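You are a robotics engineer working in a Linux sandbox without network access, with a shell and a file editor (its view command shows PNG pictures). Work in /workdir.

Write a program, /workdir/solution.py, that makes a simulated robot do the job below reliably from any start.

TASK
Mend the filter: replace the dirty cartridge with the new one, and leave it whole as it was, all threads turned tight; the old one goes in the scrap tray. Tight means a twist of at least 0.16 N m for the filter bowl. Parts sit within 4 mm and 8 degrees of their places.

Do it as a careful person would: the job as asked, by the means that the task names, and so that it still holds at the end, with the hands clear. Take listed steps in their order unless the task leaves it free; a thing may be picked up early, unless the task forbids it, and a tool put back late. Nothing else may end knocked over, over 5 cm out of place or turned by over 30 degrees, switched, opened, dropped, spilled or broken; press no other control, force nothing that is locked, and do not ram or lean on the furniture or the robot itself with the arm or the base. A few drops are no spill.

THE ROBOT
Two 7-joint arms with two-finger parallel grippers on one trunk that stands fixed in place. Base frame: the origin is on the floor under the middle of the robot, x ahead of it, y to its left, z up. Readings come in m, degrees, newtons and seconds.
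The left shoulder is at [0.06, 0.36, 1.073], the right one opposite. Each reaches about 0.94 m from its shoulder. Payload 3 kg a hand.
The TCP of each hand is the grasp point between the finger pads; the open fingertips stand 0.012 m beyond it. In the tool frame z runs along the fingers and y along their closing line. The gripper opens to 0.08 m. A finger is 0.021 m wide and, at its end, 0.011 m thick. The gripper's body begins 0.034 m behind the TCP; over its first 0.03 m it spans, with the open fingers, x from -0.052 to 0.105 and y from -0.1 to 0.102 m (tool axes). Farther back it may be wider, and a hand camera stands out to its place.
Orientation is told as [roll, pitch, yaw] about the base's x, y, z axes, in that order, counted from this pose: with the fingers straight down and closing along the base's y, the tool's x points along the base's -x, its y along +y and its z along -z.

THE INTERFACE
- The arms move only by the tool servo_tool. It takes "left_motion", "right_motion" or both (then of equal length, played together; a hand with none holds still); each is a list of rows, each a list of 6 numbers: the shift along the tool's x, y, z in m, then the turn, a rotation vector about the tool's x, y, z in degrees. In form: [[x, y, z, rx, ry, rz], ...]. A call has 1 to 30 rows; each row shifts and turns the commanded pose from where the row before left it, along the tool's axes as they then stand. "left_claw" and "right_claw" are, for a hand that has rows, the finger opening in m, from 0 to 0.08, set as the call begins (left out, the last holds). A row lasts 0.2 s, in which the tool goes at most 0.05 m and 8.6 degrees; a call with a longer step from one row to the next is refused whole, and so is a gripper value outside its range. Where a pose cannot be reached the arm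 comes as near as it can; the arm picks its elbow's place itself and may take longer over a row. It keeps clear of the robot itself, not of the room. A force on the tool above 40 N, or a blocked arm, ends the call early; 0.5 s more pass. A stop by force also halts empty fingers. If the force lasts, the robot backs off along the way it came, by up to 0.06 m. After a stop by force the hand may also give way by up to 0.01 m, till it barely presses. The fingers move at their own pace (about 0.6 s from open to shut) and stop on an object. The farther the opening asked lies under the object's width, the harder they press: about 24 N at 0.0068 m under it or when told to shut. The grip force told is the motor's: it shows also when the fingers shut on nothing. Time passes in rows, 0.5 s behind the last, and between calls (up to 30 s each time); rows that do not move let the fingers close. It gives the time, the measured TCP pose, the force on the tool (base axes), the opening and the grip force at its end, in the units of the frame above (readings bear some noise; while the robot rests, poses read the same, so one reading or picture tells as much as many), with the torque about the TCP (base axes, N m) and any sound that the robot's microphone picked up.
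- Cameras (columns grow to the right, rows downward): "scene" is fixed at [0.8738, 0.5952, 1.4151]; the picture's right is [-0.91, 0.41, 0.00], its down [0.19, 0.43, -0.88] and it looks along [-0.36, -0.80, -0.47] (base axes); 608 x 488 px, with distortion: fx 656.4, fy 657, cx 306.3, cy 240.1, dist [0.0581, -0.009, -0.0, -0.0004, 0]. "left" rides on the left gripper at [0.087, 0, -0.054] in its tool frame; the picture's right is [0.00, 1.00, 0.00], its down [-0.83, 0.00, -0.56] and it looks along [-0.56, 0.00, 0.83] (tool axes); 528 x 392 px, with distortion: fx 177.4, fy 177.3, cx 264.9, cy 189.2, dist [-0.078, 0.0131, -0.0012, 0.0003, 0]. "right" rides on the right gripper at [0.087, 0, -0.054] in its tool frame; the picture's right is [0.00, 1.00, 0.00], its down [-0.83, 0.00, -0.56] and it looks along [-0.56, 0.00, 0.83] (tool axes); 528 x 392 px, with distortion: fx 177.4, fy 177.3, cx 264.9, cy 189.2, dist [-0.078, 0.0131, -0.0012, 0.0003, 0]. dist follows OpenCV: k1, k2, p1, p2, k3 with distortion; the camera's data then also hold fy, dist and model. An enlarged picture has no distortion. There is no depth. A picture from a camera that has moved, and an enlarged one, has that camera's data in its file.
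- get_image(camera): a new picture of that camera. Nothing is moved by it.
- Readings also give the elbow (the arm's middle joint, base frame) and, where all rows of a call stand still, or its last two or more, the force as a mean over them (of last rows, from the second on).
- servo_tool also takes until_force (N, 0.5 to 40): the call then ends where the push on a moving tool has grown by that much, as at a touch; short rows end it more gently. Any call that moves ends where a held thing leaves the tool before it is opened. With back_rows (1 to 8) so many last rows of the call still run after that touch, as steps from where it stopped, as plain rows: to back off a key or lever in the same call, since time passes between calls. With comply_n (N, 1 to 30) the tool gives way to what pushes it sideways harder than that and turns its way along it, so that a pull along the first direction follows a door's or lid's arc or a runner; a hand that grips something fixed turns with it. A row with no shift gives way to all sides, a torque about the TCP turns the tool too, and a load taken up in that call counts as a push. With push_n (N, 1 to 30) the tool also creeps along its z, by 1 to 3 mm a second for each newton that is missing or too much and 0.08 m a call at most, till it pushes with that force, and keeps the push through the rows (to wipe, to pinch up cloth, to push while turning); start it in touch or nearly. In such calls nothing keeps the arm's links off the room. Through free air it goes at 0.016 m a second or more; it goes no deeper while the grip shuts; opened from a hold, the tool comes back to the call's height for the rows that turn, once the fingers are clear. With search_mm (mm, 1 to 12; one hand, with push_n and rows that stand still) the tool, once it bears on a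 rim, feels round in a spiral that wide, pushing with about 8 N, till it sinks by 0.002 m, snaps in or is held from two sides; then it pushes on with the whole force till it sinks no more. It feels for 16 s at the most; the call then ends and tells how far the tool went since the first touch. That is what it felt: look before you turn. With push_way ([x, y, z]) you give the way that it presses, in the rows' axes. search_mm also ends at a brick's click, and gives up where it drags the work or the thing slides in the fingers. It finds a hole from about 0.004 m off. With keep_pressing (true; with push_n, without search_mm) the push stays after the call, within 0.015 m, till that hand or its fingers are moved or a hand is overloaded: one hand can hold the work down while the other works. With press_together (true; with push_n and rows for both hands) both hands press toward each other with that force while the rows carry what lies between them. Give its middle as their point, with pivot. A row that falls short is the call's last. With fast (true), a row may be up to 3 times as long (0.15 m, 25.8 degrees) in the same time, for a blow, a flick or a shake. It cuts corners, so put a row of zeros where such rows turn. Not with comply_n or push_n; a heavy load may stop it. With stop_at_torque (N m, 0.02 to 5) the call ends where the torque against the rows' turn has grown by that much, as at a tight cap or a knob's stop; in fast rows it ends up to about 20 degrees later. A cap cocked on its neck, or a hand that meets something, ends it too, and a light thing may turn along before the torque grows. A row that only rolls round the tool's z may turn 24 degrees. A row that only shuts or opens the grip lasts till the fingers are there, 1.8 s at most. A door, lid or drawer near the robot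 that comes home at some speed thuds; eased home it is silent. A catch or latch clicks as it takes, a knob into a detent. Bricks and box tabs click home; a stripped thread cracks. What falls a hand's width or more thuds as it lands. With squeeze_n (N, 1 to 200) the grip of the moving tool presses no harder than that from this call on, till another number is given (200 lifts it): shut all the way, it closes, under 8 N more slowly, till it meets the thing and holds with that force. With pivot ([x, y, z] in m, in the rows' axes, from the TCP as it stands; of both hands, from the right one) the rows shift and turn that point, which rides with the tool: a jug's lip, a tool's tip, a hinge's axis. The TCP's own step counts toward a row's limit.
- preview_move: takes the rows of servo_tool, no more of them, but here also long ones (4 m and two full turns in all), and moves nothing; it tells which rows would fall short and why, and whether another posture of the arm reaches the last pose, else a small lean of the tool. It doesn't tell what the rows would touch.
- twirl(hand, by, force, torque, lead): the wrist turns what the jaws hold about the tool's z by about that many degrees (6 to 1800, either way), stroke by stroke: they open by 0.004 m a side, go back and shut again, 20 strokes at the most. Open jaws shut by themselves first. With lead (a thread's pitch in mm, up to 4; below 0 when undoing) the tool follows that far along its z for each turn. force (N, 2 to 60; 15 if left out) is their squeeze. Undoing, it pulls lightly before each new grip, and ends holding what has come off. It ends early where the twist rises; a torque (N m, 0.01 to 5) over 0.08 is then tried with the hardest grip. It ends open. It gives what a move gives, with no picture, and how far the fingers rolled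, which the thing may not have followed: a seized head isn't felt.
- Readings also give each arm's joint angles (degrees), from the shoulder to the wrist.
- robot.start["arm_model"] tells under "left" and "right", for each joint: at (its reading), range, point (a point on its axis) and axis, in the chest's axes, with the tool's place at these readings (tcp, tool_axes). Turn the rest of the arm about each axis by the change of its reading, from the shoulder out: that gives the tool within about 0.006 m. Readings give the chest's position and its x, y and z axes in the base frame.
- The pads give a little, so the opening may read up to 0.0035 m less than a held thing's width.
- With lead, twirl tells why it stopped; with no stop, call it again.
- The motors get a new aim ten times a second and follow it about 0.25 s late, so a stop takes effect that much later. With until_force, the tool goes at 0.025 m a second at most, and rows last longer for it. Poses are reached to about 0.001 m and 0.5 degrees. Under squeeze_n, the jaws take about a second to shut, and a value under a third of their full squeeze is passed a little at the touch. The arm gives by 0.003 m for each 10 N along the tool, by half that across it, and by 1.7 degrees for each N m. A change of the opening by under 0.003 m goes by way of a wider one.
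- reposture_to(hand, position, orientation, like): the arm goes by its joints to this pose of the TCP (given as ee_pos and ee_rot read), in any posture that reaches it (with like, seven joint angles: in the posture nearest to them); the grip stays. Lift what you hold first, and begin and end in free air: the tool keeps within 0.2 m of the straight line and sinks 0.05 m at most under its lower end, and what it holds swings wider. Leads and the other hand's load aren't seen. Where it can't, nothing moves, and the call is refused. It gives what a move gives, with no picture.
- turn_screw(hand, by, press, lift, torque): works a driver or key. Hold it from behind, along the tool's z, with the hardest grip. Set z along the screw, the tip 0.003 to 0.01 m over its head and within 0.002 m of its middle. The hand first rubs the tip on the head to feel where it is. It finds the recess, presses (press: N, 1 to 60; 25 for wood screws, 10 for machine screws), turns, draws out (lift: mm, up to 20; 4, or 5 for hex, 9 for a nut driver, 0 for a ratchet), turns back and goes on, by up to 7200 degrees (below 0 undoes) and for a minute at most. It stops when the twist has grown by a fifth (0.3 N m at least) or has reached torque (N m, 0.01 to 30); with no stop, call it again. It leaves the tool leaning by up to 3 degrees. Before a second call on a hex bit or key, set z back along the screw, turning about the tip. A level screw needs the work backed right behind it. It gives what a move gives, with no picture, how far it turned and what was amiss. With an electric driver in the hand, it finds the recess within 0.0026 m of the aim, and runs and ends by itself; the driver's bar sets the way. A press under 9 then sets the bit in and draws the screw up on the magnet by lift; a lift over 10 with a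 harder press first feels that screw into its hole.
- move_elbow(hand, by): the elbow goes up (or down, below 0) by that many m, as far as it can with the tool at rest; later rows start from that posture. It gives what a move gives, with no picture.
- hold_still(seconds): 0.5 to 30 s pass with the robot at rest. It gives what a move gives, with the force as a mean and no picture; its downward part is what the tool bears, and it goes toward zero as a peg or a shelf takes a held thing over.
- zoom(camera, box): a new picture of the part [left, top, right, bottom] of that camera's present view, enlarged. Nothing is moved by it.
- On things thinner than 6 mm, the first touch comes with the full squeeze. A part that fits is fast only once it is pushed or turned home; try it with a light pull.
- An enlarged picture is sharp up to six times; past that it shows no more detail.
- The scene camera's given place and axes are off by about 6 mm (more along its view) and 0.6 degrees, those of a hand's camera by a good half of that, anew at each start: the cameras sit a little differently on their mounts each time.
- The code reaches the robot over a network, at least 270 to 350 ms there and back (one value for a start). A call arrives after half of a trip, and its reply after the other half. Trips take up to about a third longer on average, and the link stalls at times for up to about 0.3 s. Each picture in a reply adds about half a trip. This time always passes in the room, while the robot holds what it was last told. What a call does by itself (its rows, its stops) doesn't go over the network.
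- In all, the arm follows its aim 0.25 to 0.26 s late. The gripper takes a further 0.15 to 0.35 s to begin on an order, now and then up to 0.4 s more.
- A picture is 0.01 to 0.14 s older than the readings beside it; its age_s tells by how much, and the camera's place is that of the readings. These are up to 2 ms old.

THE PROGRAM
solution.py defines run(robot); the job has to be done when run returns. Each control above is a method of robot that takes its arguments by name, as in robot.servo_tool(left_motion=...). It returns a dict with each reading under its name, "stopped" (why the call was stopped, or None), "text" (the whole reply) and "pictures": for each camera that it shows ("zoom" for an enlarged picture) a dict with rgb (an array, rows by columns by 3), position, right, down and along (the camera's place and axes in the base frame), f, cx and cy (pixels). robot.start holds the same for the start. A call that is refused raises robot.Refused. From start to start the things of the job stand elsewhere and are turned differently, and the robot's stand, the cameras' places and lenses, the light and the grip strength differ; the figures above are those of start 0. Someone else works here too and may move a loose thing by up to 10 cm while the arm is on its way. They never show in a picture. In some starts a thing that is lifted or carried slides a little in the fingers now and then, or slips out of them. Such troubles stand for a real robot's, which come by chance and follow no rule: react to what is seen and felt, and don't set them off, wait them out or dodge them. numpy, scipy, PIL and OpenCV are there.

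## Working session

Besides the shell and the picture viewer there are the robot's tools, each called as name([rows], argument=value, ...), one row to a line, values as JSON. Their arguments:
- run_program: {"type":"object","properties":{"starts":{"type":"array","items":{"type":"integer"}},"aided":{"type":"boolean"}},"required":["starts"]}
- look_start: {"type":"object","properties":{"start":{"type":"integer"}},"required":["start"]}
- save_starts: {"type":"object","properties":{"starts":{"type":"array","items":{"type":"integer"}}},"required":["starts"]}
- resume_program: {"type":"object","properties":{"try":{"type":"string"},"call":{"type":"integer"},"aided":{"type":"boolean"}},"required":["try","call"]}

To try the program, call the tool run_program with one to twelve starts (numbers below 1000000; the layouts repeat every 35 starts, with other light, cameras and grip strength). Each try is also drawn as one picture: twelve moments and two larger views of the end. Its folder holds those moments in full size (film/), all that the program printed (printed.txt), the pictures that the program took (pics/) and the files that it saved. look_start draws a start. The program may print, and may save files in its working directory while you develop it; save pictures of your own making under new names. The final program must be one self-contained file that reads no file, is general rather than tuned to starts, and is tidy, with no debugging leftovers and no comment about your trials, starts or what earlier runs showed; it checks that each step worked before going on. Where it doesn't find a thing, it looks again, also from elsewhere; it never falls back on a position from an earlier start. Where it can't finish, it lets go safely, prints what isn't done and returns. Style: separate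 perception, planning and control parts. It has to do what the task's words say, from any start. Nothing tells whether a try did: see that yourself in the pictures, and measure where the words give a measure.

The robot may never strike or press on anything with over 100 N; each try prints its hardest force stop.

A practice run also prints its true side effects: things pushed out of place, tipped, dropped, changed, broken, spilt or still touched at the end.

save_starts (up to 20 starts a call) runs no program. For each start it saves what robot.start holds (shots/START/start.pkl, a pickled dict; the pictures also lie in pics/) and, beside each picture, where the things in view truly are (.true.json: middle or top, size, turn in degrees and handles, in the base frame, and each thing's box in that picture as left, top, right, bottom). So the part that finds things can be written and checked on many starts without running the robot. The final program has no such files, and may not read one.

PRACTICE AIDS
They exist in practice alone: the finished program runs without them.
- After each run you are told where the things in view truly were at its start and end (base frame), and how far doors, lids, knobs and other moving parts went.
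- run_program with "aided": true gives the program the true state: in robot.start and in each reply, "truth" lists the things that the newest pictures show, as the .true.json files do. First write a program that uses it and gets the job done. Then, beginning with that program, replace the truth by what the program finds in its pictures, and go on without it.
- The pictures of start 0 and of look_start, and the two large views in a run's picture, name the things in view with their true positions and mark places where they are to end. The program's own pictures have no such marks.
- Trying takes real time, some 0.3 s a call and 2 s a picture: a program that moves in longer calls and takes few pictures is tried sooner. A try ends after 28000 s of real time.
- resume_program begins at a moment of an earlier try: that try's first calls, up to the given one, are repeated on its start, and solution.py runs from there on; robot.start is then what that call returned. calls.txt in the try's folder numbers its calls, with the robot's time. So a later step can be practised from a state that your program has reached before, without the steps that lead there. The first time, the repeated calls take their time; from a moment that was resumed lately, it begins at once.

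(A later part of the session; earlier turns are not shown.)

```bash
cd /workdir; cat > summ.py <<'E'
import json,pickle,sys,numpy as np
for s in range(40):
    st=pickle.load(open(f'shots/{s}/start.pkl','rb'))
    T={}
    for c in ['scene','left','right']:
        for t in json.load(open(f'shots/{s}/pics/000_{c}.true.json'))['things']:
            T.setdefault(t['name'],t); T[t['name']].setdefault('cams','');T[t['name']]['cams']+=c[0]
    print(s, 'L',st['left_ee_pos'],st['left_ee_rot'],'R',st['right_ee_pos'],st['right_ee_rot'],'chest',st['chest position'],'cam',st['pictures']['scene']['position'])
    for k,t in T.items():
        print('    ',k,t.get('centre',t.get('top')),t.get('size'),t.get('yaw'),t.get('tilt'),t.get('foot_top_z'),t['cams'])
st=pickle.load(open(f'shots/0/start.pkl','rb'))
for k,v in st.items():
    if k!='pictures': print(k,v)
print({k:(v if k!='rgb' else v.shape) for k,v in st['pictures']['scene'].items()})
E
python3 summ.py
```

```text
0 L [0.5594, 0.2451, 1.1093] [0.0, 0.0, 0.0] R [0.475, -0.2078, 1.136] [0.0, 0.0, 0.0] chest [-0.0001, 0.0001, 1.0731] cam [0.8738 0.5952 1.4151]
     cartridge [0.57, 0.037, 0.872] [0.031, 0.029, 0.044] 19.0 0 [0.85, 0.894] slr
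     filter bowl [0.74, -0.065, 0.91] [0.053, 0.053, 0.06] -90.0 0 [0.88, 0.94] slr
     dirty cartridge [0.74, -0.065, 0.91] [0.031, 0.029, 0.044] -90.0 0 [0.888, 0.932] slr
     scrap [0.594, -0.085, 0.854] [0.114, 0.094] -70.0 None None slr
     blue t-shirt [0.632, 0.219, 0.876] None None None None slr
     scrap tray [0.594, -0.085, 0.861] [0.12, 0.1, 0.022] -70.0 0 [0.85, 0.872] slr
     cup pallet [0.85, 0.395, 0.875] [0.203, 0.213, 0.051] -90.0 0 [0.85, 0.901] slr
1 L [0.6497, 0.244, 1.1966] [0.0, 0.0, 0.0] R [0.5737, -0.2735, 1.1659] [0.0, 0.0, 0.0] chest [-0.0001, -0.0, 1.073] cam [ 0.8769 -0.2087  1.6968]
     cartridge [0.434, 0.1, 0.872] [0.031, 0.029, 0.044] -12.0 0 [0.85, 0.894] slr
     filter bowl [0.64, -0.015, 0.91] [0.053, 0.053, 0.06] -90.0 0 [0.88, 0.94] slr
     dirty cartridge [0.64, -0.015, 0.91] [0.031, 0.029, 0.044] -90.0 0 [0.888, 0.932] slr
     scrap [0.493, -0.054, 0.854] [0.114, 0.094] -20.0 None None slr
     blue t-shirt [0.532, 0.269, 0.876] None None None None slr
     scrap tray [0.493, -0.054, 0.861] [0.12, 0.1, 0.022] -20.0 0 [0.85, 0.872] slr
     cup pallet [0.75, 0.445, 0.875] [0.203, 0.213, 0.051] -90.0 0 [0.85, 0.901] slr
2 L [0.6251, 0.1627, 1.1168] [0.0, 0.0, 0.0] R [0.5448, -0.3048, 1.1646] [0.0, 0.0, 0.0] chest [0.0, 0.0001, 1.0731] cam [1.042  0.0765 1.5764]
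     cartridge [0.661, -0.012, 0.872] [0.031, 0.029, 0.044] 18.0 0 [0.85, 0.894] slr
     filter bowl [0.74, -0.115, 0.91] [0.053, 0.053, 0.06] -90.0 0 [0.88, 0.94] slr
     dirty cartridge [0.74, -0.115, 0.91] [0.031, 0.029, 0.044] -90.0 0 [0.888, 0.932] slr
     scrap [0.596, -0.128, 0.854] [0.114, 0.094] -88.0 None None slr
     blue t-shirt [0.632, 0.169, 0.876] None None None None slr
     scrap tray [0.596, -0.128, 0.861] [0.12, 0.1, 0.022] -88.0 0 [0.85, 0.872] slr
     cup pallet [0.85, 0.345, 0.875] [0.203, 0.213, 0.051] -90.0 0 [0.85, 0.901] slr
3 L [0.542, 0.2338, 1.2037] [0.0, 0.0, 0.0] R [0.5328, -0.1758, 1.1393] [0.0, 0.0, 0.0] chest [-0.0001, -0.0001, 1.0731] cam [ 1.088  -0.0128  1.9083]
     cartridge [0.602, -0.036, 0.872] [0.031, 0.029, 0.044] -176.0 0 [0.85, 0.894] slr
     filter bowl [0.64, 0.035, 0.91] [0.053, 0.053, 0.06] -90.0 0 [0.88, 0.94] slr
     dirty cartridge [0.64, 0.035, 0.91] [0.031, 0.029, 0.044] -90.0 0 [0.888, 0.932] slr
     scrap [0.475, 0.009, 0.854] [0.114, 0.094] -97.0 None None slr
     blue t-shirt [0.532, 0.319, 0.876] None None None None slr
     scrap tray [0.475, 0.009, 0.861] [0.12, 0.1, 0.022] -97.0 0 [0.85, 0.872] slr
4 L [0.6411, 0.2307, 1.1259] [0.0, 0.0, 0.0] R [0.5816, -0.346, 1.1793] [0.0, 0.0, 0.0] chest [-0.0001, -0.0001, 1.0731] cam [0.9212 0.4581 1.4429]
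     cartridge [0.531, 0.065, 0.872] [0.031, 0.029, 0.044] -58.0 0 [0.85, 0.894] slr
     filter bowl [0.69, -0.065, 0.91] [0.053, 0.053, 0.06] -90.0 0 [0.88, 0.94] slr
     dirty cartridge [0.69, -0.065, 0.91] [0.031, 0.029, 0.044] -90.0 0 [0.888, 0.932] slr
     scrap [0.539, -0.072, 0.854] [0.114, 0.094] -32.0 None None slr
     blue t-shirt [0.582, 0.219, 0.876] None None None None slr
     cup pallet [0.8, 0.395, 0.875] [0.203, 0.213, 0.051] -90.0 0 [0.85, 0.901] slr
     scrap tray [0.539, -0.072, 0.861] [0.12, 0.1, 0.022] -32.0 0 [0.85, 0.872] slr
5 L [0.6086, 0.1248, 1.1806] [0.0, 0.0, 0.0] R [0.6208, -0.3227, 1.1506] [0.0, 0.0, 0.0] chest [-0.0001, -0.0, 1.0731] cam [1.0412 0.1767 1.5567]
     cartridge [0.727, -0.17, 0.872] [0.031, 0.029, 0.044] -34.0 0 [0.85, 0.894] slr
     filter bowl [0.79, -0.115, 0.91] [0.053, 0.053, 0.06] -90.0 0 [0.88, 0.94] slr
     dirty cartridge [0.79, -0.115, 0.91] [0.031, 0.029, 0.044] -90.0 0 [0.888, 0.932] slr
     scrap [0.63, -0.129, 0.854] [0.114, 0.094] -97.0 None None slr
     blue t-shirt [0.682, 0.169, 0.876] None None None None slr
     scrap tray [0.63, -0.129, 0.861] [0.12, 0.1, 0.022] -97.0 0 [0.85, 0.872] slr
6 L [0.5778, 0.282, 1.2142] [0.0, 0.0, 0.0] R [0.5048, -0.2144, 1.1382] [0.0, 0.0, 0.0] chest [0.0, -0.0002, 1.0731] cam [1.0803 0.2183 1.5384]
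     cartridge [0.564, 0.05, 0.872] [0.031, 0.029, 0.044] 164.0 0 [0.85, 0.894] slr
     filter bowl [0.74, -0.015, 0.91] [0.053, 0.053, 0.06] -90.0 0 [0.88, 0.94] slr
     dirty cartridge [0.74, -0.015, 0.91] [0.031, 0.029, 0.044] -90.0 0 [0.888, 0.932] slr
     scrap [0.595, -0.063, 0.854] [0.114, 0.094] -89.0 None None slr
     scrap tray [0.595, -0.063, 0.861] [0.12, 0.1, 0.022] -89.0 0 [0.85, 0.872] slr
     blue t-shirt [0.632, 0.269, 0.876] None None None None slr
7 L [0.5131, 0.1634, 1.1408] [0.0, 0.0, 0.0] R [0.4739, -0.2743, 1.1853] [0.0, 0.0, 0.0] chest [0.0, 0.0001, 1.0729] cam [1.0255 0.1659 1.5269]
     cartridge [0.71, 0.018, 0.872] [0.031, 0.029, 0.044] 112.0 0 [0.85, 0.894] slr
     filter bowl [0.69, -0.115, 0.91] [0.053, 0.053, 0.06] -90.0 0 [0.88, 0.94] slr
     dirty cartridge [0.69, -0.115, 0.91] [0.031, 0.029, 0.044] -90.0 0 [0.888, 0.932] slr
     scrap [0.549, -0.114, 0.854] [0.114, 0.094] -34.0 None None slr
     blue t-shirt [0.582, 0.169, 0.876] None None None None slr
     scrap tray [0.549, -0.114, 0.861] [0.12, 0.1, 0.022] -34.0 0 [0.85, 0.872] slr
     cup pallet [0.8, 0.345, 0.875] [0.203, 0.213, 0.051] -90.0 0 [0.85, 0.901] slr
8 L [0.5937, 0.2754, 1.154] [0.0, 0.0, 0.0] R [0.6523, -0.2361, 1.1661] [0.0, 0.0, 0.0] chest [-0.0, -0.0001, 1.073] cam [ 1.0872 -0.1518  1.5451]
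     cartridge [0.668, 0.171, 0.872] [0.031, 0.029, 0.044] 73.0 0 [0.85, 0.894] slr
     filter bowl [0.74, 0.085, 0.91] [0.053, 0.053, 0.06] -90.0 0 [0.88, 0.94] slr
     dirty cartridge [0.74, 0.085, 0.91] [0.031, 0.029, 0.044] -90.0 0 [0.888, 0.932] slr
     scrap [0.605, 0.034, 0.854] [0.114, 0.094] -91.0 None None slr
     blue t-shirt [0.633, 0.369, 0.876] None None None None slr
     scrap tray [0.605, 0.034, 0.861] [0.12, 0.1, 0.022] -91.0 0 [0.85, 0.872] slr
9 L [0.5429, 0.3006, 1.2034] [0.0, 0.0, 0.0] R [0.6177, -0.2364, 1.118] [0.0, 0.0, 0.0] chest [-0.0002, 0.0001, 1.073] cam [ 0.971  -0.3459  1.5236]
     cartridge [0.744, 0.107, 0.872] [0.031, 0.029, 0.044] 22.0 0 [0.85, 0.894] slr
     filter bowl [0.69, -0.015, 0.91] [0.053, 0.053, 0.06] -90.0 0 [0.88, 0.94] slr
     dirty cartridge [0.69, -0.015, 0.91] [0.031, 0.029, 0.044] -90.0 0 [0.888, 0.932] slr
     scrap [0.535, -0.01, 0.854] [0.114, 0.094] -75.0 None None slr
     blue t-shirt [0.582, 0.269, 0.876] None None None None slr
     scrap tray [0.535, -0.01, 0.861] [0.12, 0.1, 0.022] -75.0 0 [0.85, 0.872] slr
     cup pallet [0.8, 0.445, 0.875] [0.203, 0.213, 0.051] -90.0 0 [0.85, 0.901] slr
10 L [0.5943, 0.1751, 1.1288] [0.0, 0.0, 0.0] R [0.5622, -0.3528, 1.1381] [0.0, 0.0, 0.0] chest [0.0, 0.0, 1.0729] cam [ 1.0498 -0.11    1.5406]
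     cartridge [0.692, -0.023, 0.872] [0.031, 0.029, 0.044] -111.0 0 [0.85, 0.894] slr
     filter bowl [0.69, -0.115, 0.91] [0.053, 0.053, 0.06] -90.0 0 [0.88, 0.94] slr
     dirty cartridge [0.69, -0.115, 0.91] [0.031, 0.029, 0.044] -90.0 0 [0.888, 0.932] slr
     scrap [0.53, -0.125, 0.854] [0.114, 0.094] 16.0 None None slr
     blue t-shirt [0.582, 0.169, 0.876] None None None None slr
     scrap tray [0.53, -0.125, 0.861] [0.12, 0.1, 0.022] 16.0 0 [0.85, 0.872] slr
     cup pallet [0.8, 0.345, 0.875] [0.203, 0.213, 0.051] -90.0 0 [0.85, 0.901] slr
11 L [0.4793, 0.193, 1.1665] [0.0, 0.0, 0.0] R [0.5779, -0.2643, 1.112] [0.0, 0.0, 0.0] chest [-0.0, 0.0, 1.0729] cam [ 0.9642 -0.4291  1.4258]
     cartridge [0.55, 0.12, 0.872] [0.031, 0.029, 0.044] -161.0 0 [0.85, 0.894] slr
     filter bowl [0.69, 0.035, 0.91] [0.053, 0.053, 0.06] -90.0 0 [0.88, 0.94] slr
     dirty cartridge [0.69, 0.035, 0.91] [0.031, 0.029, 0.044] -90.0 0 [0.888, 0.932] slr
     scrap [0.532, -0.021, 0.854] [0.114, 0.094] 70.0 None None slr
     blue t-shirt [0.583, 0.319, 0.876] None None None None slr
     scrap tray [0.532, -0.021, 0.861] [0.12, 0.1, 0.022] 70.0 0 [0.85, 0.872] slr
12 L [0.5783, 0.3759, 1.1432] [0.0, 0.0, 0.0] R [0.6031, -0.2578, 1.1524] [0.0, 0.0, 0.0] chest [-0.0001, 0.0, 1.0731] cam [1.0337 0.4423 1.5075]
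     cartridge [0.761, 0.141, 0.872] [0.031, 0.029, 0.044] -180.0 0 [0.85, 0.894] slr
     filter bowl [0.69, 0.035, 0.91] [0.053, 0.053, 0.06] -90.0 0 [0.88, 0.94] slr
     dirty cartridge [0.69, 0.035, 0.91] [0.031, 0.029, 0.044] -90.0 0 [0.888, 0.932] slr
     scrap [0.526, 0.065, 0.854] [0.114, 0.094] -73.0 None None slr
     blue t-shirt [0.583, 0.319, 0.876] None None None None slr
     cup pallet [0.8, 0.495, 0.875] [0.203, 0.213, 0.051] -90.0 0 [0.85, 0.901] slr
     scrap tray [0.526, 0.065, 0.861] [0.12, 0.1, 0.022] -73.0 0 [0.85, 0.872] slr
13 L [0.6332, 0.2145, 1.1237] [0.0, 0.0, 0.0] R [0.6354, -0.2218, 1.2048] [0.0, 0.0, 0.0] chest [-0.0001, -0.0, 1.0728] cam [0.9842 0.12   1.5937]
     cartridge [0.578, -0.105, 0.872] [0.031, 0.029, 0.044] 150.0 0 [0.85, 0.894] slr
     filter bowl [0.64, -0.015, 0.91] [0.053, 0.053, 0.06] -90.0 0 [0.88, 0.94] slr
     dirty cartridge [0.64, -0.015, 0.91] [0.031, 0.029, 0.044] -90.0 0 [0.888, 0.932] slr
     scrap [0.52, 0.06, 0.854] [0.114, 0.094] -13.0 None None slr
     blue t-shirt [0.532, 0.269, 0.876] None None None None slr
     scrap tray [0.52, 0.06, 0.861] [0.12, 0.1, 0.022] -13.0 0 [0.85, 0.872] slr
     cup pallet [0.75, 0.445, 0.875] [0.203, 0.213, 0.051] -90.0 0 [0.85, 0.901] slr
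14 L [0.5641, 0.2072, 1.1977] [0.0, 0.0, 0.0] R [0.5139, -0.2026, 1.1823] [0.0, 0.0, 0.0] chest [0.0002, 0.0001, 1.073] cam [ 0.9766 -0.1561  1.5298]
     cartridge [0.673, 0.092, 0.872] [0.031, 0.029, 0.044] -53.0 0 [0.85, 0.894] slr
     filter bowl [0.64, -0.015, 0.91] [0.053, 0.053, 0.06] -90.0 0 [0.88, 0.94] slr
     dirty cartridge [0.64, -0.015, 0.91] [0.031, 0.029, 0.044] -90.0 0 [0.888, 0.932] slr
     scrap [0.512, 0.046, 0.854] [0.114, 0.094] -93.0 None None slr
     blue t-shirt [0.532, 0.269, 0.876] None None None None slr
     scrap tray [0.512, 0.046, 0.861] [0.12, 0.1, 0.022] -93.0 0 [0.85, 0.872] slr
     cup pallet [0.75, 0.445, 0.875] [0.203, 0.213, 0.051] -90.0 0 [0.85, 0.901] slr
15 L [0.5564, 0.2235, 1.1388] [0.0, 0.0, 0.0] R [0.5985, -0.3512, 1.2015] [0.0, 0.0, 0.0] chest [0.0, -0.0001, 1.0729] cam [1.0989 0.1881 1.5864]
     cartridge [0.716, 0.071, 0.872] [0.031, 0.029, 0.044] -25.0 0 [0.85, 0.894] slr
     filter bowl [0.79, -0.065, 0.91] [0.053, 0.053, 0.06] -90.0 0 [0.88, 0.94] slr
     dirty cartridge [0.79, -0.065, 0.91] [0.031, 0.029, 0.044] -90.0 0 [0.888, 0.932] slr
     scrap [0.631, -0.109, 0.854] [0.114, 0.094] -103.0 None None slr
     blue t-shirt [0.682, 0.219, 0.876] None None None None slr
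     scrap tray [0.631, -0.109, 0.861] [0.12, 0.1, 0.022] -103.0 0 [0.85, 0.872] slr
16 L [0.5298, 0.2254, 1.136] [0.0, 0.0, 0.0] R [0.6344, -0.2232, 1.1071] [0.0, 0.0, 0.0] chest [0.0, 0.0001, 1.0731] cam [0.8121 0.6027 1.4229]
     cartridge [0.829, 0.1, 0.872] [0.031, 0.029, 0.044] -154.0 0 [0.85, 0.894] slr
     filter bowl [0.74, 0.035, 0.91] [0.053, 0.053, 0.06] -90.0 0 [0.88, 0.94] slr
     dirty cartridge [0.74, 0.035, 0.91] [0.031, 0.029, 0.044] -90.0 0 [0.888, 0.932] slr
     scrap [0.601, 0.018, 0.854] [0.114, 0.094] -96.0 None None slr
     blue t-shirt [0.633, 0.319, 0.876] None None None None slr
     scrap tray [0.601, 0.018, 0.861] [0.12, 0.1, 0.022] -96.0 0 [0.85, 0.872] slr
17 L [0.6013, 0.1135, 1.159] [0.0, 0.0, 0.0] R [0.4559, -0.301, 1.1595] [0.0, 0.0, 0.0] chest [0.0001, -0.0001, 1.0731] cam [ 0.1561 -0.6352  1.3861]
     cartridge [0.537, 0.019, 0.872] [0.031, 0.029, 0.044] 42.0 0 [0.85, 0.894] slr
     filter bowl [0.64, -0.115, 0.91] [0.053, 0.053, 0.06] -90.0 0 [0.88, 0.94] slr
     dirty cartridge [0.64, -0.115, 0.91] [0.031, 0.029, 0.044] -90.0 0 [0.888, 0.932] slr
     scrap [0.505, -0.13, 0.854] [0.114, 0.094] -138.0 None None slr
     blue t-shirt [0.532, 0.169, 0.876] None None None None slr
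     scrap tray [0.505, -0.13, 0.861] [0.12, 0.1, 0.022] -138.0 0 [0.85, 0.872] slr
     cup pallet [0.75, 0.345, 0.875] [0.203, 0.213, 0.051] -90.0 0 [0.85, 0.901] slr
18 L [0.6595, 0.1312, 1.1858] [0.0, 0.0, 0.0] R [0.4987, -0.2617, 1.1615] [0.0, 0.0, 0.0] chest [-0.0002, 0.0001, 1.0729] cam [0.949  0.1628 1.5993]
     cartridge [0.648, -0.167, 0.872] [0.031, 0.029, 0.044] -112.0 0 [0.85, 0.894] slr
     filter bowl [0.74, -0.065, 0.91] [0.053, 0.053, 0.06] -90.0 0 [0.88, 0.94] slr
     dirty cartridge [0.74, -0.065, 0.91] [0.031, 0.029, 0.044] -90.0 0 [0.888, 0.932] slr
     scrap [0.611, -0.044, 0.854] [0.114, 0.094] 103.0 None None slr
     blue t-shirt [0.632, 0.219, 0.876] None None None None slr
     scrap tray [0.611, -0.044, 0.861] [0.12, 0.1, 0.022] 103.0 0 [0.85, 0.872] slr
     cup pallet [0.85, 0.395, 0.875] [0.203, 0.213, 0.051] -90.0 0 [0.85, 0.901] slr
19 L [0.5496, 0.2912, 1.1261] [0.0, 0.0, 0.0] R [0.5343, -0.1714, 1.1359] [0.0, 0.0, 0.0] chest [-0.0001, 0.0, 1.073] cam [0.9958 0.2041 1.593 ]
     cartridge [0.711, 0.089, 0.872] [0.031, 0.029, 0.044] -59.0 0 [0.85, 0.894] slr
     filter bowl [0.69, -0.015, 0.91] [0.053, 0.053, 0.06] -90.0 0 [0.88, 0.94] slr
     dirty cartridge [0.69, -0.015, 0.91] [0.031, 0.029, 0.044] -90.0 0 [0.888, 0.932] slr
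     scrap [0.542, 0.02, 0.854] [0.114, 0.094] -19.0 None None slr
     blue t-shirt [0.582, 0.269, 0.876] None None None None slr
     scrap tray [0.542, 0.02, 0.861] [0.12, 0.1, 0.022] -19.0 0 [0.85, 0.872] slr
     cup pallet [0.8, 0.445, 0.875] [0.203, 0.213, 0.051] -90.0 0 [0.85, 0.901] slr
20 L [0.5194, 0.2784, 1.1264] [0.0, 0.0, 0.0] R [0.5019, -0.1355, 1.1529] [0.0, 0.0, 0.0] chest [-0.0002, -0.0, 1.0729] cam [ 0.9966 -0.1443  1.5862]
     cartridge [0.606, 0.176, 0.872] [0.031, 0.029, 0.044] 178.0 0 [0.85, 0.894] slr
     filter bowl [0.74, 0.035, 0.91] [0.053, 0.053, 0.06] -90.0 0 [0.88, 0.94] slr
     dirty cartridge [0.74, 0.035, 0.91] [0.031, 0.029, 0.044] -90.0 0 [0.888, 0.932] slr
     scrap [0.632, -0.011, 0.854] [0.114, 0.094] -59.0 None None slr
     blue t-shirt [0.632, 0.319, 0.876] None None None None slr
     scrap tray [0.632, -0.011, 0.861] [0.12, 0.1, 0.022] -59.0 0 [0.85, 0.872] slr
21 L [0.5466, 0.1899, 1.1131] [0.0, 0.0, 0.0] R [0.5731, -0.2033, 1.1184] [0.0, 0.0, 0.0] chest [0.0001, 0.0001, 1.0729] cam [ 1.1709 -0.0127  1.4318]
     cartridge [0.659, 0.105, 0.872] [0.031, 0.029, 0.044] -25.0 0 [0.85, 0.894] slr
     filter bowl [0.74, -0.015, 0.91] [0.053, 0.053, 0.06] -90.0 0 [0.88, 0.94] slr
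     dirty cartridge [0.74, -0.015, 0.91] [0.031, 0.029, 0.044] -90.0 0 [0.888, 0.932] slr
     scrap [0.602, -0.055, 0.854] [0.114, 0.094] -25.0 None None slr
     blue t-shirt [0.632, 0.269, 0.876] None None None None slr
     scrap tray [0.602, -0.055, 0.861] [0.12, 0.1, 0.022] -25.0 0 [0.85, 0.872] slr
22 L [0.6358, 0.2708, 1.1125] [0.0, 0.0, 0.0] R [0.6633, -0.1736, 1.2004] [0.0, 0.0, 0.0] chest [0.0001, 0.0001, 1.0732] cam [0.1919 0.626  1.4019]
     cartridge [0.624, 0.109, 0.872] [0.031, 0.029, 0.044] -149.0 0 [0.85, 0.894] slr
     filter bowl [0.69, 0.035, 0.91] [0.053, 0.053, 0.06] -90.0 0 [0.88, 0.94] slr
     dirty cartridge [0.69, 0.035, 0.91] [0.031, 0.029, 0.044] -90.0 0 [0.888, 0.932] slr
     scrap [0.541, -0.024, 0.854] [0.114, 0.094] -86.0 None None slr
     blue t-shirt [0.583, 0.319, 0.876] None None None None slr
     cup pallet [0.8, 0.495, 0.875] [0.203, 0.213, 0.051] -90.0 0 [0.85, 0.901] slr
     scrap tray [0.541, -0.024, 0.861] [0.12, 0.1, 0.022] -86.0 0 [0.85, 0.872] slr
23 L [0.5804, 0.3199, 1.1627] [0.0, 0.0, 0.0] R [0.5072, -0.1968, 1.1398] [0.0, 0.0, 0.0] chest [0.0, -0.0002, 1.073] cam [1.0379 0.1671 1.5631]
     cartridge [0.647, 0.129, 0.872] [0.031, 0.029, 0.044] -32.0 0 [0.85, 0.894] slr
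     filter bowl [0.69, -0.015, 0.91] [0.053, 0.053, 0.06] -90.0 0 [0.88, 0.94] slr
     dirty cartridge [0.69, -0.015, 0.91] [0.031, 0.029, 0.044] -90.0 0 [0.888, 0.932] slr
     scrap [0.563, -0.018, 0.854] [0.114, 0.094] -57.0 None None slr
     blue t-shirt [0.582, 0.269, 0.876] None None None None slr
     scrap tray [0.563, -0.018, 0.861] [0.12, 0.1, 0.022] -57.0 0 [0.85, 0.872] slr
     cup pallet [0.8, 0.445, 0.875] [0.203, 0.213, 0.051] -90.0 0 [0.85, 0.901] slr
24 L [0.5864, 0.1286, 1.1129] [0.0, 0.0, 0.0] R [0.4843, -0.2252, 1.1093] [0.0, 0.0, 0.0] chest [0.0001, -0.0, 1.0729] cam [ 1.1047 -0.1926  1.4342]
     cartridge [0.652, 0.045, 0.872] [0.031, 0.029, 0.044] -138.0 0 [0.85, 0.894] slr
     filter bowl [0.69, -0.065, 0.91] [0.053, 0.053, 0.06] -90.0 0 [0.88, 0.94] slr
     dirty cartridge [0.69, -0.065, 0.91] [0.031, 0.029, 0.044] -90.0 0 [0.888, 0.932] slr
     scrap [0.526, -0.128, 0.854] [0.114, 0.094] -95.0 None None slr
     blue t-shirt [0.582, 0.219, 0.876] None None None None slr
     scrap tray [0.526, -0.128, 0.861] [0.12, 0.1, 0.022] -95.0 0 [0.85, 0.872] slr
     cup pallet [0.8, 0.395, 0.875] [0.203, 0.213, 0.051] -90.0 0 [0.85, 0.901] slr
25 L [0.5092, 0.225, 1.109] [0.0, 0.0, 0.0] R [0.6093, -0.1748, 1.1626] [0.0, 0.0, 0.0] chest [-0.0003, -0.0, 1.0731] cam [0.9412 0.4527 1.4986]
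     cartridge [0.602, 0.145, 0.872] [0.031, 0.029, 0.044] 152.0 0 [0.85, 0.894] slr
     filter bowl [0.74, -0.015, 0.91] [0.053, 0.053, 0.06] -90.0 0 [0.88, 0.94] slr
     dirty cartridge [0.74, -0.015, 0.91] [0.031, 0.029, 0.044] -90.0 0 [0.888, 0.932] slr
     scrap [0.641, -0.026, 0.856] [0.114, 0.094] 87.0 None None slr
     blue t-shirt [0.632, 0.269, 0.876] None None None None slr
     scrap tray [0.641, -0.026, 0.863] [0.12, 0.1, 0.022] 87.0 2 [0.85, 0.876] slr
26 L [0.6311, 0.2219, 1.203] [0.0, 0.0, 0.0] R [0.6209, -0.3222, 1.1239] [0.0, 0.0, 0.0] chest [-0.0001, -0.0002, 1.0731] cam [1.0766 0.2349 1.5673]
     cartridge [0.826, -0.075, 0.872] [0.031, 0.029, 0.044] 176.0 0 [0.85, 0.894] slr
     filter bowl [0.74, -0.015, 0.91] [0.053, 0.053, 0.06] -90.0 0 [0.88, 0.94] slr
     dirty cartridge [0.74, -0.015, 0.91] [0.031, 0.029, 0.044] -90.0 0 [0.888, 0.932] slr
     scrap [0.618, 0.087, 0.854] [0.114, 0.094] -155.0 None None slr
     blue t-shirt [0.632, 0.269, 0.876] None None None None slr
     scrap tray [0.618, 0.087, 0.861] [0.12, 0.1, 0.022] -155.0 0 [0.85, 0.872] slr
27 L [0.5175, 0.1223, 1.2109] [0.0, 0.0, 0.0] R [0.5447, -0.3035, 1.2132] [0.0, 0.0, 0.0] chest [-0.0001, 0.0002, 1.0731] cam [ 0.9797 -0.3754  1.5195]
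     cartridge [0.54, -0.002, 0.872] [0.031, 0.029, 0.044] -133.0 0 [0.85, 0.894] slr
     filter bowl [0.69, -0.115, 0.91] [0.053, 0.053, 0.06] -90.0 0 [0.88, 0.94] slr
     dirty cartridge [0.69, -0.115, 0.91] [0.031, 0.029, 0.044] -90.0 0 [0.888, 0.932] slr
     scrap [0.591, -0.173, 0.854] [0.114, 0.094] -73.0 None None slr
     blue t-shirt [0.582, 0.169, 0.876] None None None None slr
     scrap tray [0.591, -0.173, 0.861] [0.12, 0.1, 0.022] -73.0 0 [0.85, 0.872] slr
28 L [0.5523, 0.2437, 1.1669] [0.0, 0.0, 0.0] R [0.655, -0.137, 1.1795] [0.0, 0.0, 0.0] chest [0.0002, 0.0001, 1.0731] cam [0.9673 0.3295 1.5238]
     cartridge [0.712, 0.019, 0.872] [0.031, 0.029, 0.044] 13.0 0 [0.85, 0.894] slr
     filter bowl [0.69, 0.085, 0.91] [0.053, 0.053, 0.06] -90.0 0 [0.88, 0.94] slr
     dirty cartridge [0.69, 0.085, 0.91] [0.031, 0.029, 0.044] -90.0 0 [0.888, 0.932] slr
     scrap [0.521, 0.046, 0.854] [0.114, 0.094] -77.0 None None slr
     blue t-shirt [0.583, 0.369, 0.876] None None None None slr
     scrap tray [0.521, 0.046, 0.861] [0.12, 0.1, 0.022] -77.0 0 [0.85, 0.872] slr
29 L [0.6438, 0.2098, 1.1646] [0.0, 0.0, 0.0] R [0.5756, -0.2533, 1.1663] [0.0, 0.0, 0.0] chest [-0.0, -0.0001, 1.0731] cam [ 1.1076 -0.0044  1.5823]
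     cartridge [0.688, -0.151, 0.872] [0.031, 0.029, 0.044] 94.0 0 [0.85, 0.894] slr
     filter bowl [0.79, -0.065, 0.91] [0.053, 0.053, 0.06] -90.0 0 [0.88, 0.94] slr
     dirty cartridge [0.79, -0.065, 0.91] [0.031, 0.029, 0.044] -90.0 0 [0.888, 0.932] slr
     scrap [0.646, -0.055, 0.854] [0.114, 0.094] -85.0 None None slr
     blue t-shirt [0.682, 0.219, 0.876] None None None None slr
     scrap tray [0.646, -0.055, 0.861] [0.12, 0.1, 0.022] -85.0 0 [0.85, 0.872] slr
     cup pallet [0.9, 0.395, 0.875] [0.203, 0.213, 0.051] -90.0 0 [0.85, 0.901] slr
30 L [0.5676, 0.2542, 1.1361] [0.0, 0.0, 0.0] R [0.5061, -0.1212, 1.2153] [0.0, 0.0, 0.0] chest [0.0, 0.0, 1.0731] cam [ 0.9117 -0.4407  1.4241]
     cartridge [0.76, 0.2, 0.872] [0.031, 0.029, 0.044] 111.0 0 [0.85, 0.894] slr
     filter bowl [0.74, 0.035, 0.91] [0.053, 0.053, 0.06] -90.0 0 [0.88, 0.94] slr
     dirty cartridge [0.74, 0.035, 0.91] [0.031, 0.029, 0.044] -90.0 0 [0.888, 0.932] slr
     scrap [0.613, 0.041, 0.854] [0.114, 0.094] -13.0 None None slr
     blue t-shirt [0.633, 0.319, 0.876] None None None None slr
     scrap tray [0.613, 0.041, 0.861] [0.12, 0.1, 0.022] -13.0 0 [0.85, 0.872] slr
31 L [0.527, 0.0837, 1.1632] [0.0, 0.1, 0.0] R [0.4416, -0.2647, 1.1452] [0.0, 0.0, 0.0] chest [-0.0001, -0.0, 1.0731] cam [0.897  0.2377 1.6189]
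     cartridge [0.667, -0.034, 0.872] [0.031, 0.029, 0.044] 107.0 0 [0.85, 0.894] slr
     filter bowl [0.79, -0.115, 0.91] [0.053, 0.053, 0.06] -90.0 0 [0.88, 0.94] slr
     dirty cartridge [0.79, -0.115, 0.91] [0.031, 0.029, 0.044] -90.0 0 [0.888, 0.932] slr
     scrap [0.653, -0.163, 0.854] [0.114, 0.094] -90.0 None None slr
     blue t-shirt [0.682, 0.169, 0.876] None None None None slr
     scrap tray [0.653, -0.163, 0.861] [0.12, 0.1, 0.022] -90.0 0 [0.85, 0.872] slr
32 L [0.642, 0.147, 1.1766] [0.0, 0.0, 0.0] R [0.457, -0.2575, 1.1782] [0.0, 0.0, 0.0] chest [0.0001, 0.0001, 1.0729] cam [ 1.2539 -0.0425  1.4596]
     cartridge [0.687, 0.002, 0.872] [0.031, 0.029, 0.044] 70.0 0 [0.85, 0.894] slr
     filter bowl [0.79, -0.115, 0.91] [0.053, 0.053, 0.06] -90.0 0 [0.88, 0.94] slr
     dirty cartridge [0.79, -0.115, 0.91] [0.031, 0.029, 0.044] -90.0 0 [0.888, 0.932] slr
     scrap [0.677, -0.177, 0.854] [0.114, 0.094] -85.0 None None slr
     blue t-shirt [0.682, 0.169, 0.876] None None None None slr
     scrap tray [0.677, -0.177, 0.861] [0.12, 0.1, 0.022] -85.0 0 [0.85, 0.872] slr
     cup pallet [0.9, 0.345, 0.875] [0.203, 0.213, 0.051] -90.0 0 [0.85, 0.901] slr
33 L [0.5759, 0.1898, 1.1917] [0.0, 0.0, 0.0] R [0.5294, -0.356, 1.1911] [0.0, 0.0, 0.0] chest [0.0, -0.0001, 1.0729] cam [ 1.0772 -0.4122  1.5626]
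     cartridge [0.768, -0.156, 0.872] [0.031, 0.029, 0.044] -144.0 0 [0.85, 0.894] slr
     filter bowl [0.79, -0.065, 0.91] [0.053, 0.053, 0.06] -90.0 0 [0.88, 0.94] slr
     dirty cartridge [0.79, -0.065, 0.91] [0.031, 0.029, 0.044] -90.0 0 [0.888, 0.932] slr
     scrap [0.645, -0.037, 0.854] [0.114, 0.094] -164.0 None None slr
     blue t-shirt [0.682, 0.219, 0.876] None None None None slr
     scrap tray [0.645, -0.037, 0.861] [0.12, 0.1, 0.022] -164.0 0 [0.85, 0.872] slr
34 L [0.6302, 0.2647, 1.1941] [0.0, 0.0, 0.0] R [0.4612, -0.2622, 1.1956] [0.0, 0.0, 0.0] chest [-0.0002, 0.0001, 1.0729] cam [0.2563 0.6263 1.4723]
     cartridge [0.521, 0.083, 0.872] [0.031, 0.029, 0.044] 142.0 0 [0.85, 0.894] slr
     filter bowl [0.64, -0.065, 0.91] [0.053, 0.053, 0.06] -90.0 0 [0.88, 0.94] slr
     dirty cartridge [0.64, -0.065, 0.91] [0.031, 0.029, 0.044] -90.0 0 [0.888, 0.932] slr
     scrap [0.496, -0.09, 0.854] [0.114, 0.094] 178.0 None None slr
     blue t-shirt [0.532, 0.219, 0.876] None None None None slr
     cup pallet [0.75, 0.395, 0.875] [0.203, 0.213, 0.051] -90.0 0 [0.85, 0.901] slr
     scrap tray [0.496, -0.09, 0.861] [0.12, 0.1, 0.022] 178.0 0 [0.85, 0.872] slr
35 L [0.502, 0.1685, 1.178] [0.0, 0.0, 0.0] R [0.5309, -0.2502, 1.1186] [0.0, 0.0, 0.0] chest [-0.0, 0.0, 1.0727] cam [0.9742 0.1947 1.5948]
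     cartridge [0.57, 0.037, 0.872] [0.031, 0.029, 0.044] 19.0 0 [0.85, 0.894] slr
     filter bowl [0.74, -0.065, 0.91] [0.053, 0.053, 0.06] -90.0 0 [0.88, 0.94] slr
     dirty cartridge [0.74, -0.065, 0.91] [0.031, 0.029, 0.044] -90.0 0 [0.888, 0.932] slr
     scrap [0.594, -0.085, 0.854] [0.114, 0.094] -70.0 None None slr
     scrap tray [0.594, -0.085, 0.861] [0.12, 0.1, 0.022] -70.0 0 [0.85, 0.872] slr
     blue t-shirt [0.632, 0.219, 0.876] None None None None slr
36 L [0.5064, 0.1754, 1.1882] [0.0, 0.0, 0.0] R [0.5189, -0.2284, 1.132] [0.0, 0.0, 0.0] chest [0.0, -0.0001, 1.073] cam [ 0.8384 -0.4697  1.4761]
     cartridge [0.434, 0.1, 0.872] [0.031, 0.029, 0.044] -12.0 0 [0.85, 0.894] slr
     filter bowl [0.64, -0.015, 0.91] [0.053, 0.053, 0.06] -90.0 0 [0.88, 0.94] slr
     dirty cartridge [0.64, -0.015, 0.91] [0.031, 0.029, 0.044] -90.0 0 [0.888, 0.932] slr
     scrap [0.493, -0.054, 0.854] [0.114, 0.094] -20.0 None None slr
     scrap tray [0.493, -0.054, 0.861] [0.12, 0.1, 0.022] -20.0 0 [0.85, 0.872] slr
     blue t-shirt [0.532, 0.269, 0.876] None None None None slr
37 L [0.6828, 0.1186, 1.146] [0.0, 0.0, 0.0] R [0.5059, -0.3148, 1.1705] [0.0, 0.0, 0.0] chest [0.0001, -0.0, 1.0732] cam [1.3744 0.1125 1.7134]
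     cartridge [0.661, -0.012, 0.872] [0.031, 0.029, 0.044] 18.0 0 [0.85, 0.894] slr
     filter bowl [0.74, -0.115, 0.91] [0.053, 0.053, 0.06] -90.0 0 [0.88, 0.94] slr
     dirty cartridge [0.74, -0.115, 0.91] [0.031, 0.029, 0.044] -90.0 0 [0.888, 0.932] slr
     scrap [0.596, -0.128, 0.854] [0.114, 0.094] -88.0 None None slr
     blue t-shirt [0.632, 0.169, 0.876] None None None None slr
     scrap tray [0.596, -0.128, 0.861] [0.12, 0.1, 0.022] -88.0 0 [0.85, 0.872] slr
     cup pallet [0.85, 0.345, 0.875] [0.203, 0.213, 0.051] -90.0 0 [0.85, 0.901] slr
38 L [0.4962, 0.1727, 1.1247] [0.0, 0.0, 0.0] R [0.604, -0.1803, 1.1953] [0.0, 0.0, 0.0] chest [-0.0, 0.0, 1.0728] cam [ 0.8882 -0.1397  1.6025]
     cartridge [0.602, -0.036, 0.872] [0.031, 0.029, 0.044] -176.0 0 [0.85, 0.894] slr
     filter bowl [0.64, 0.035, 0.91] [0.053, 0.053, 0.06] -90.0 0 [0.88, 0.94] slr
     dirty cartridge [0.64, 0.035, 0.91] [0.031, 0.029, 0.044] -90.0 0 [0.888, 0.932] slr
     scrap [0.475, 0.009, 0.854] [0.114, 0.094] -97.0 None None slr
     blue t-shirt [0.533, 0.319, 0.876] None None None None slr
     scrap tray [0.475, 0.009, 0.861] [0.12, 0.1, 0.022] -97.0 0 [0.85, 0.872] slr
39 L [0.5146, 0.1505, 1.179] [0.0, 0.0, 0.0] R [0.4467, -0.2567, 1.1811] [0.0, 0.0, 0.0] chest [-0.0001, -0.0, 1.073] cam [ 0.9757 -0.408   1.4696]
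     cartridge [0.531, 0.065, 0.872] [0.031, 0.029, 0.044] -58.0 0 [0.85, 0.894] slr
     filter bowl [0.69, -0.065, 0.91] [0.053, 0.053, 0.06] -90.0 0 [0.88, 0.94] slr
     dirty cartridge [0.69, -0.065, 0.91] [0.031, 0.029, 0.044] -90.0 0 [0.888, 0.932] slr
     scrap [0.539, -0.072, 0.854] [0.114, 0.094] -32.0 None None slr
     blue t-shirt [0.582, 0.219, 0.876] None None None None slr
     scrap tray [0.539, -0.072, 0.861] [0.12, 0.1, 0.022] -32.0 0 [0.85, 0.872] slr
stopped None
text clock: 0.0
left_ee_pos: [0.5594, 0.2451, 1.1093]
left_ee_rot: [0.0, 0.0, 0.0]
left_ft_force: [-0.2, -0.7, 0.3]
left_ft_torque: [0.01, 0.0, 0.03]
left_opening: 0.0801
left_finger_force: 0.0
left_joint angles: [6.4, -7.6, 6.2, 121.6, 0.9, 66.0, 12.2]
left_elbow: [0.0985, 0.346, 1.3984]
right_ee_pos: [0.475, -0.2078, 1.136]
right_ee_rot: [0.0, 0.0, 0.0]
right_ft_force: [-0.1, 0.1, -0.2]
right_ft_torque: [-0.02, -0.02, -0.01]
right_opening: 0.08
right_finger_force: 0.1
right_joint angles: [12.8, -20.9, 6.5, 130.9, 2.4, 69.9, 18.1]
right_elbow: [0.023, -0.3602, 1.3986]
chest position: [-0.0001, 0.0001, 1.0731]
chest axes: [[1.0, -0.0002, 0.0], [0.0002, 1.0, 0.0], [0.0, 0.0, 1.0]]
clock 0.0
left_ee_pos [0.5594, 0.2451, 1.1093]
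left_ee_rot [0.0, 0.0, 0.0]
left_ft_force [-0.2, -0.7, 0.3]
left_ft_torque [0.01, 0.0, 0.03]
left_opening 0.0801
left_finger_force 0.0
left_joint angles [6.4, -7.6, 6.2, 121.6, 0.9, 66.0, 12.2]
left_elbow [0.0985, 0.346, 1.3984]
right_ee_pos [0.475, -0.2078, 1.136]
right_ee_rot [0.0, 0.0, 0.0]
right_ft_force [-0.1, 0.1, -0.2]
right_ft_torque [-0.02, -0.02, -0.01]
right_opening 0.08
right_finger_force 0.1
right_joint angles [12.8, -20.9, 6.5, 130.9, 2.4, 69.9, 18.1]
right_elbow [0.023, -0.3602, 1.3986]
chest position [-0.0001, 0.0001, 1.0731]
chest axes [[1.0, -0.0002, 0.0], [0.0002, 1.0, 0.0], [0.0, 0.0, 1.0]]
arm_model {'left': {'at': [6.43, -7.64, 6.23, 121.6, 0.91, 66.0, 12.23], 'range': [[-164.0, 164.0], [-99.0, 99.0], [-164.0, 164.0], [6.0, 174.0], [-164.0, 164.0], [-33.0, 179.0], [-209.0, 119.0]], 'point': [[0.06, 0.36, 0.0], [0.06, 0.36, 0.0], [0.0182, 0.3647, 0.3132], [0.098, 0.3467, 0.3241], [0.4733, 0.264, 0.2433], [0.4733, 0.264, 0.2433], [0.5593, 0.2453, 0.1363]], 'axis': [[0.0, 0.0, -1.0], [0.1121, 0.9937, 0.0], [0.1322, -0.0149, -0.9911], [0.2182, 0.9758, 0.0144], [-0.8928, 0.1937, 0.4068], [0.212, 0.9773, 0.0], [0.0, 0.0, 1.0]], 'slides': [False, False, False, False, False, False, False], 'tcp': [0.5593, 0.2453, 0.0363], 'tool_axes': [[-1.0, 0.0002, 0.0], [0.0002, 1.0, 0.0], [0.0, 0.0, -1.0]]}, 'right': {'at': [12.84, -20.87, 6.49, 130.87, 2.45, 69.9, 18.08], 'range': [[-164.0, 164.0], [-99.0, 99.0], [-164.0, 164.0], [6.0, 174.0], [-164.0, 164.0], [-33.0, 179.0], [-209.0, 119.0]], 'point': [[0.06, -0.36, 0.0], [0.06, -0.36, 0.0], [-0.0498, -0.385, 0.2953], [0.0228, -0.3589, 0.3245], [0.3915, -0.235, 0.2699], [0.3915, -0.235, 0.2699], [0.4752, -0.2077, 0.1629]], 'axis': [[0.0, 0.0, 1.0], [-0.2222, 0.975, 0.0], [-0.3474, -0.0792, 0.9344], [-0.3237, 0.9453, -0.0403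], [0.8928, 0.2911, -0.3437], [-0.3101, 0.9507, -0.0002], [0.0, -0.0002, -1.0]], 'slides': [False, False, False, False, False, False, False], 'tcp': [0.4752, -0.2077, 0.0629], 'tool_axes': [[-1.0, 0.0003, 0.0], [0.0003, 1.0, -0.0002], [0.0, -0.0002, -1.0]]}}
{'position': array([0.8738, 0.5952, 1.4151]), 'right': array([-0.9114,  0.4115,  0.    ]), 'down': array([ 0.1938,  0.4292, -0.8822]), 'along': array([-0.363 , -0.804 , -0.4709]), 'f': 656.4, 'cx': 306.3, 'cy': 240.1, 'fy': 657.0, 'dist': array([ 0.0581, -0.009 , -0.    , -0.0004,  0.    ]), 'model': 'radial', 'age_s': 0.037, 'rgb': (488, 608, 3)}
```

```bash
cd /workdir; cat > mont.py <<'E'
import sys,cv2,numpy as np
def mont(files,out,cols,scale=1.0,labels=None):
    ims=[cv2.imread(f) if isinstance(f,str) else f for f in files]
    h=max(i.shape[0] for i in ims); w=max(i.shape[1] for i in ims)
    rows=(len(ims)+cols-1)//cols
    M=np.zeros((rows*h,cols*w,3),np.uint8)
    for k,i in enumerate(ims):
        i=i.copy()
        lab=labels[k] if labels else (files[k][-28:] if isinstance(files[k],str) else str(k))
        cv2.putText(i,str(lab),(3,14),cv2.FONT_HERSHEY_SIMPLEX,0.5,(0,255,255),1)
        M[(k//cols)*h:(k//cols)*h+i.shape[0],(k%cols)*w:(k%cols)*w+i.shape[1]]=i
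    if scale!=1: M=cv2.resize(M,None,fx=scale,fy=scale,interpolation=cv2.INTER_AREA if scale<1 else cv2.INTER_CUBIC)
    cv2.imwrite(out,M)
if __name__=='__main__':
    mont(sys.argv[4:],sys.argv[1],int(sys.argv[2]),float(sys.argv[3]))
E
mkdir -p v; python3 mont.py v/a.png 3 1 shots/{1,2,3,4,5,6,7,8,9}/pics/000_scene.png;  python3 mont.py v/b.png 3 1 shots/{10,11,12,13,16,17,22,26,28}/pics/000_scene.png
```

```text
(no output)
```

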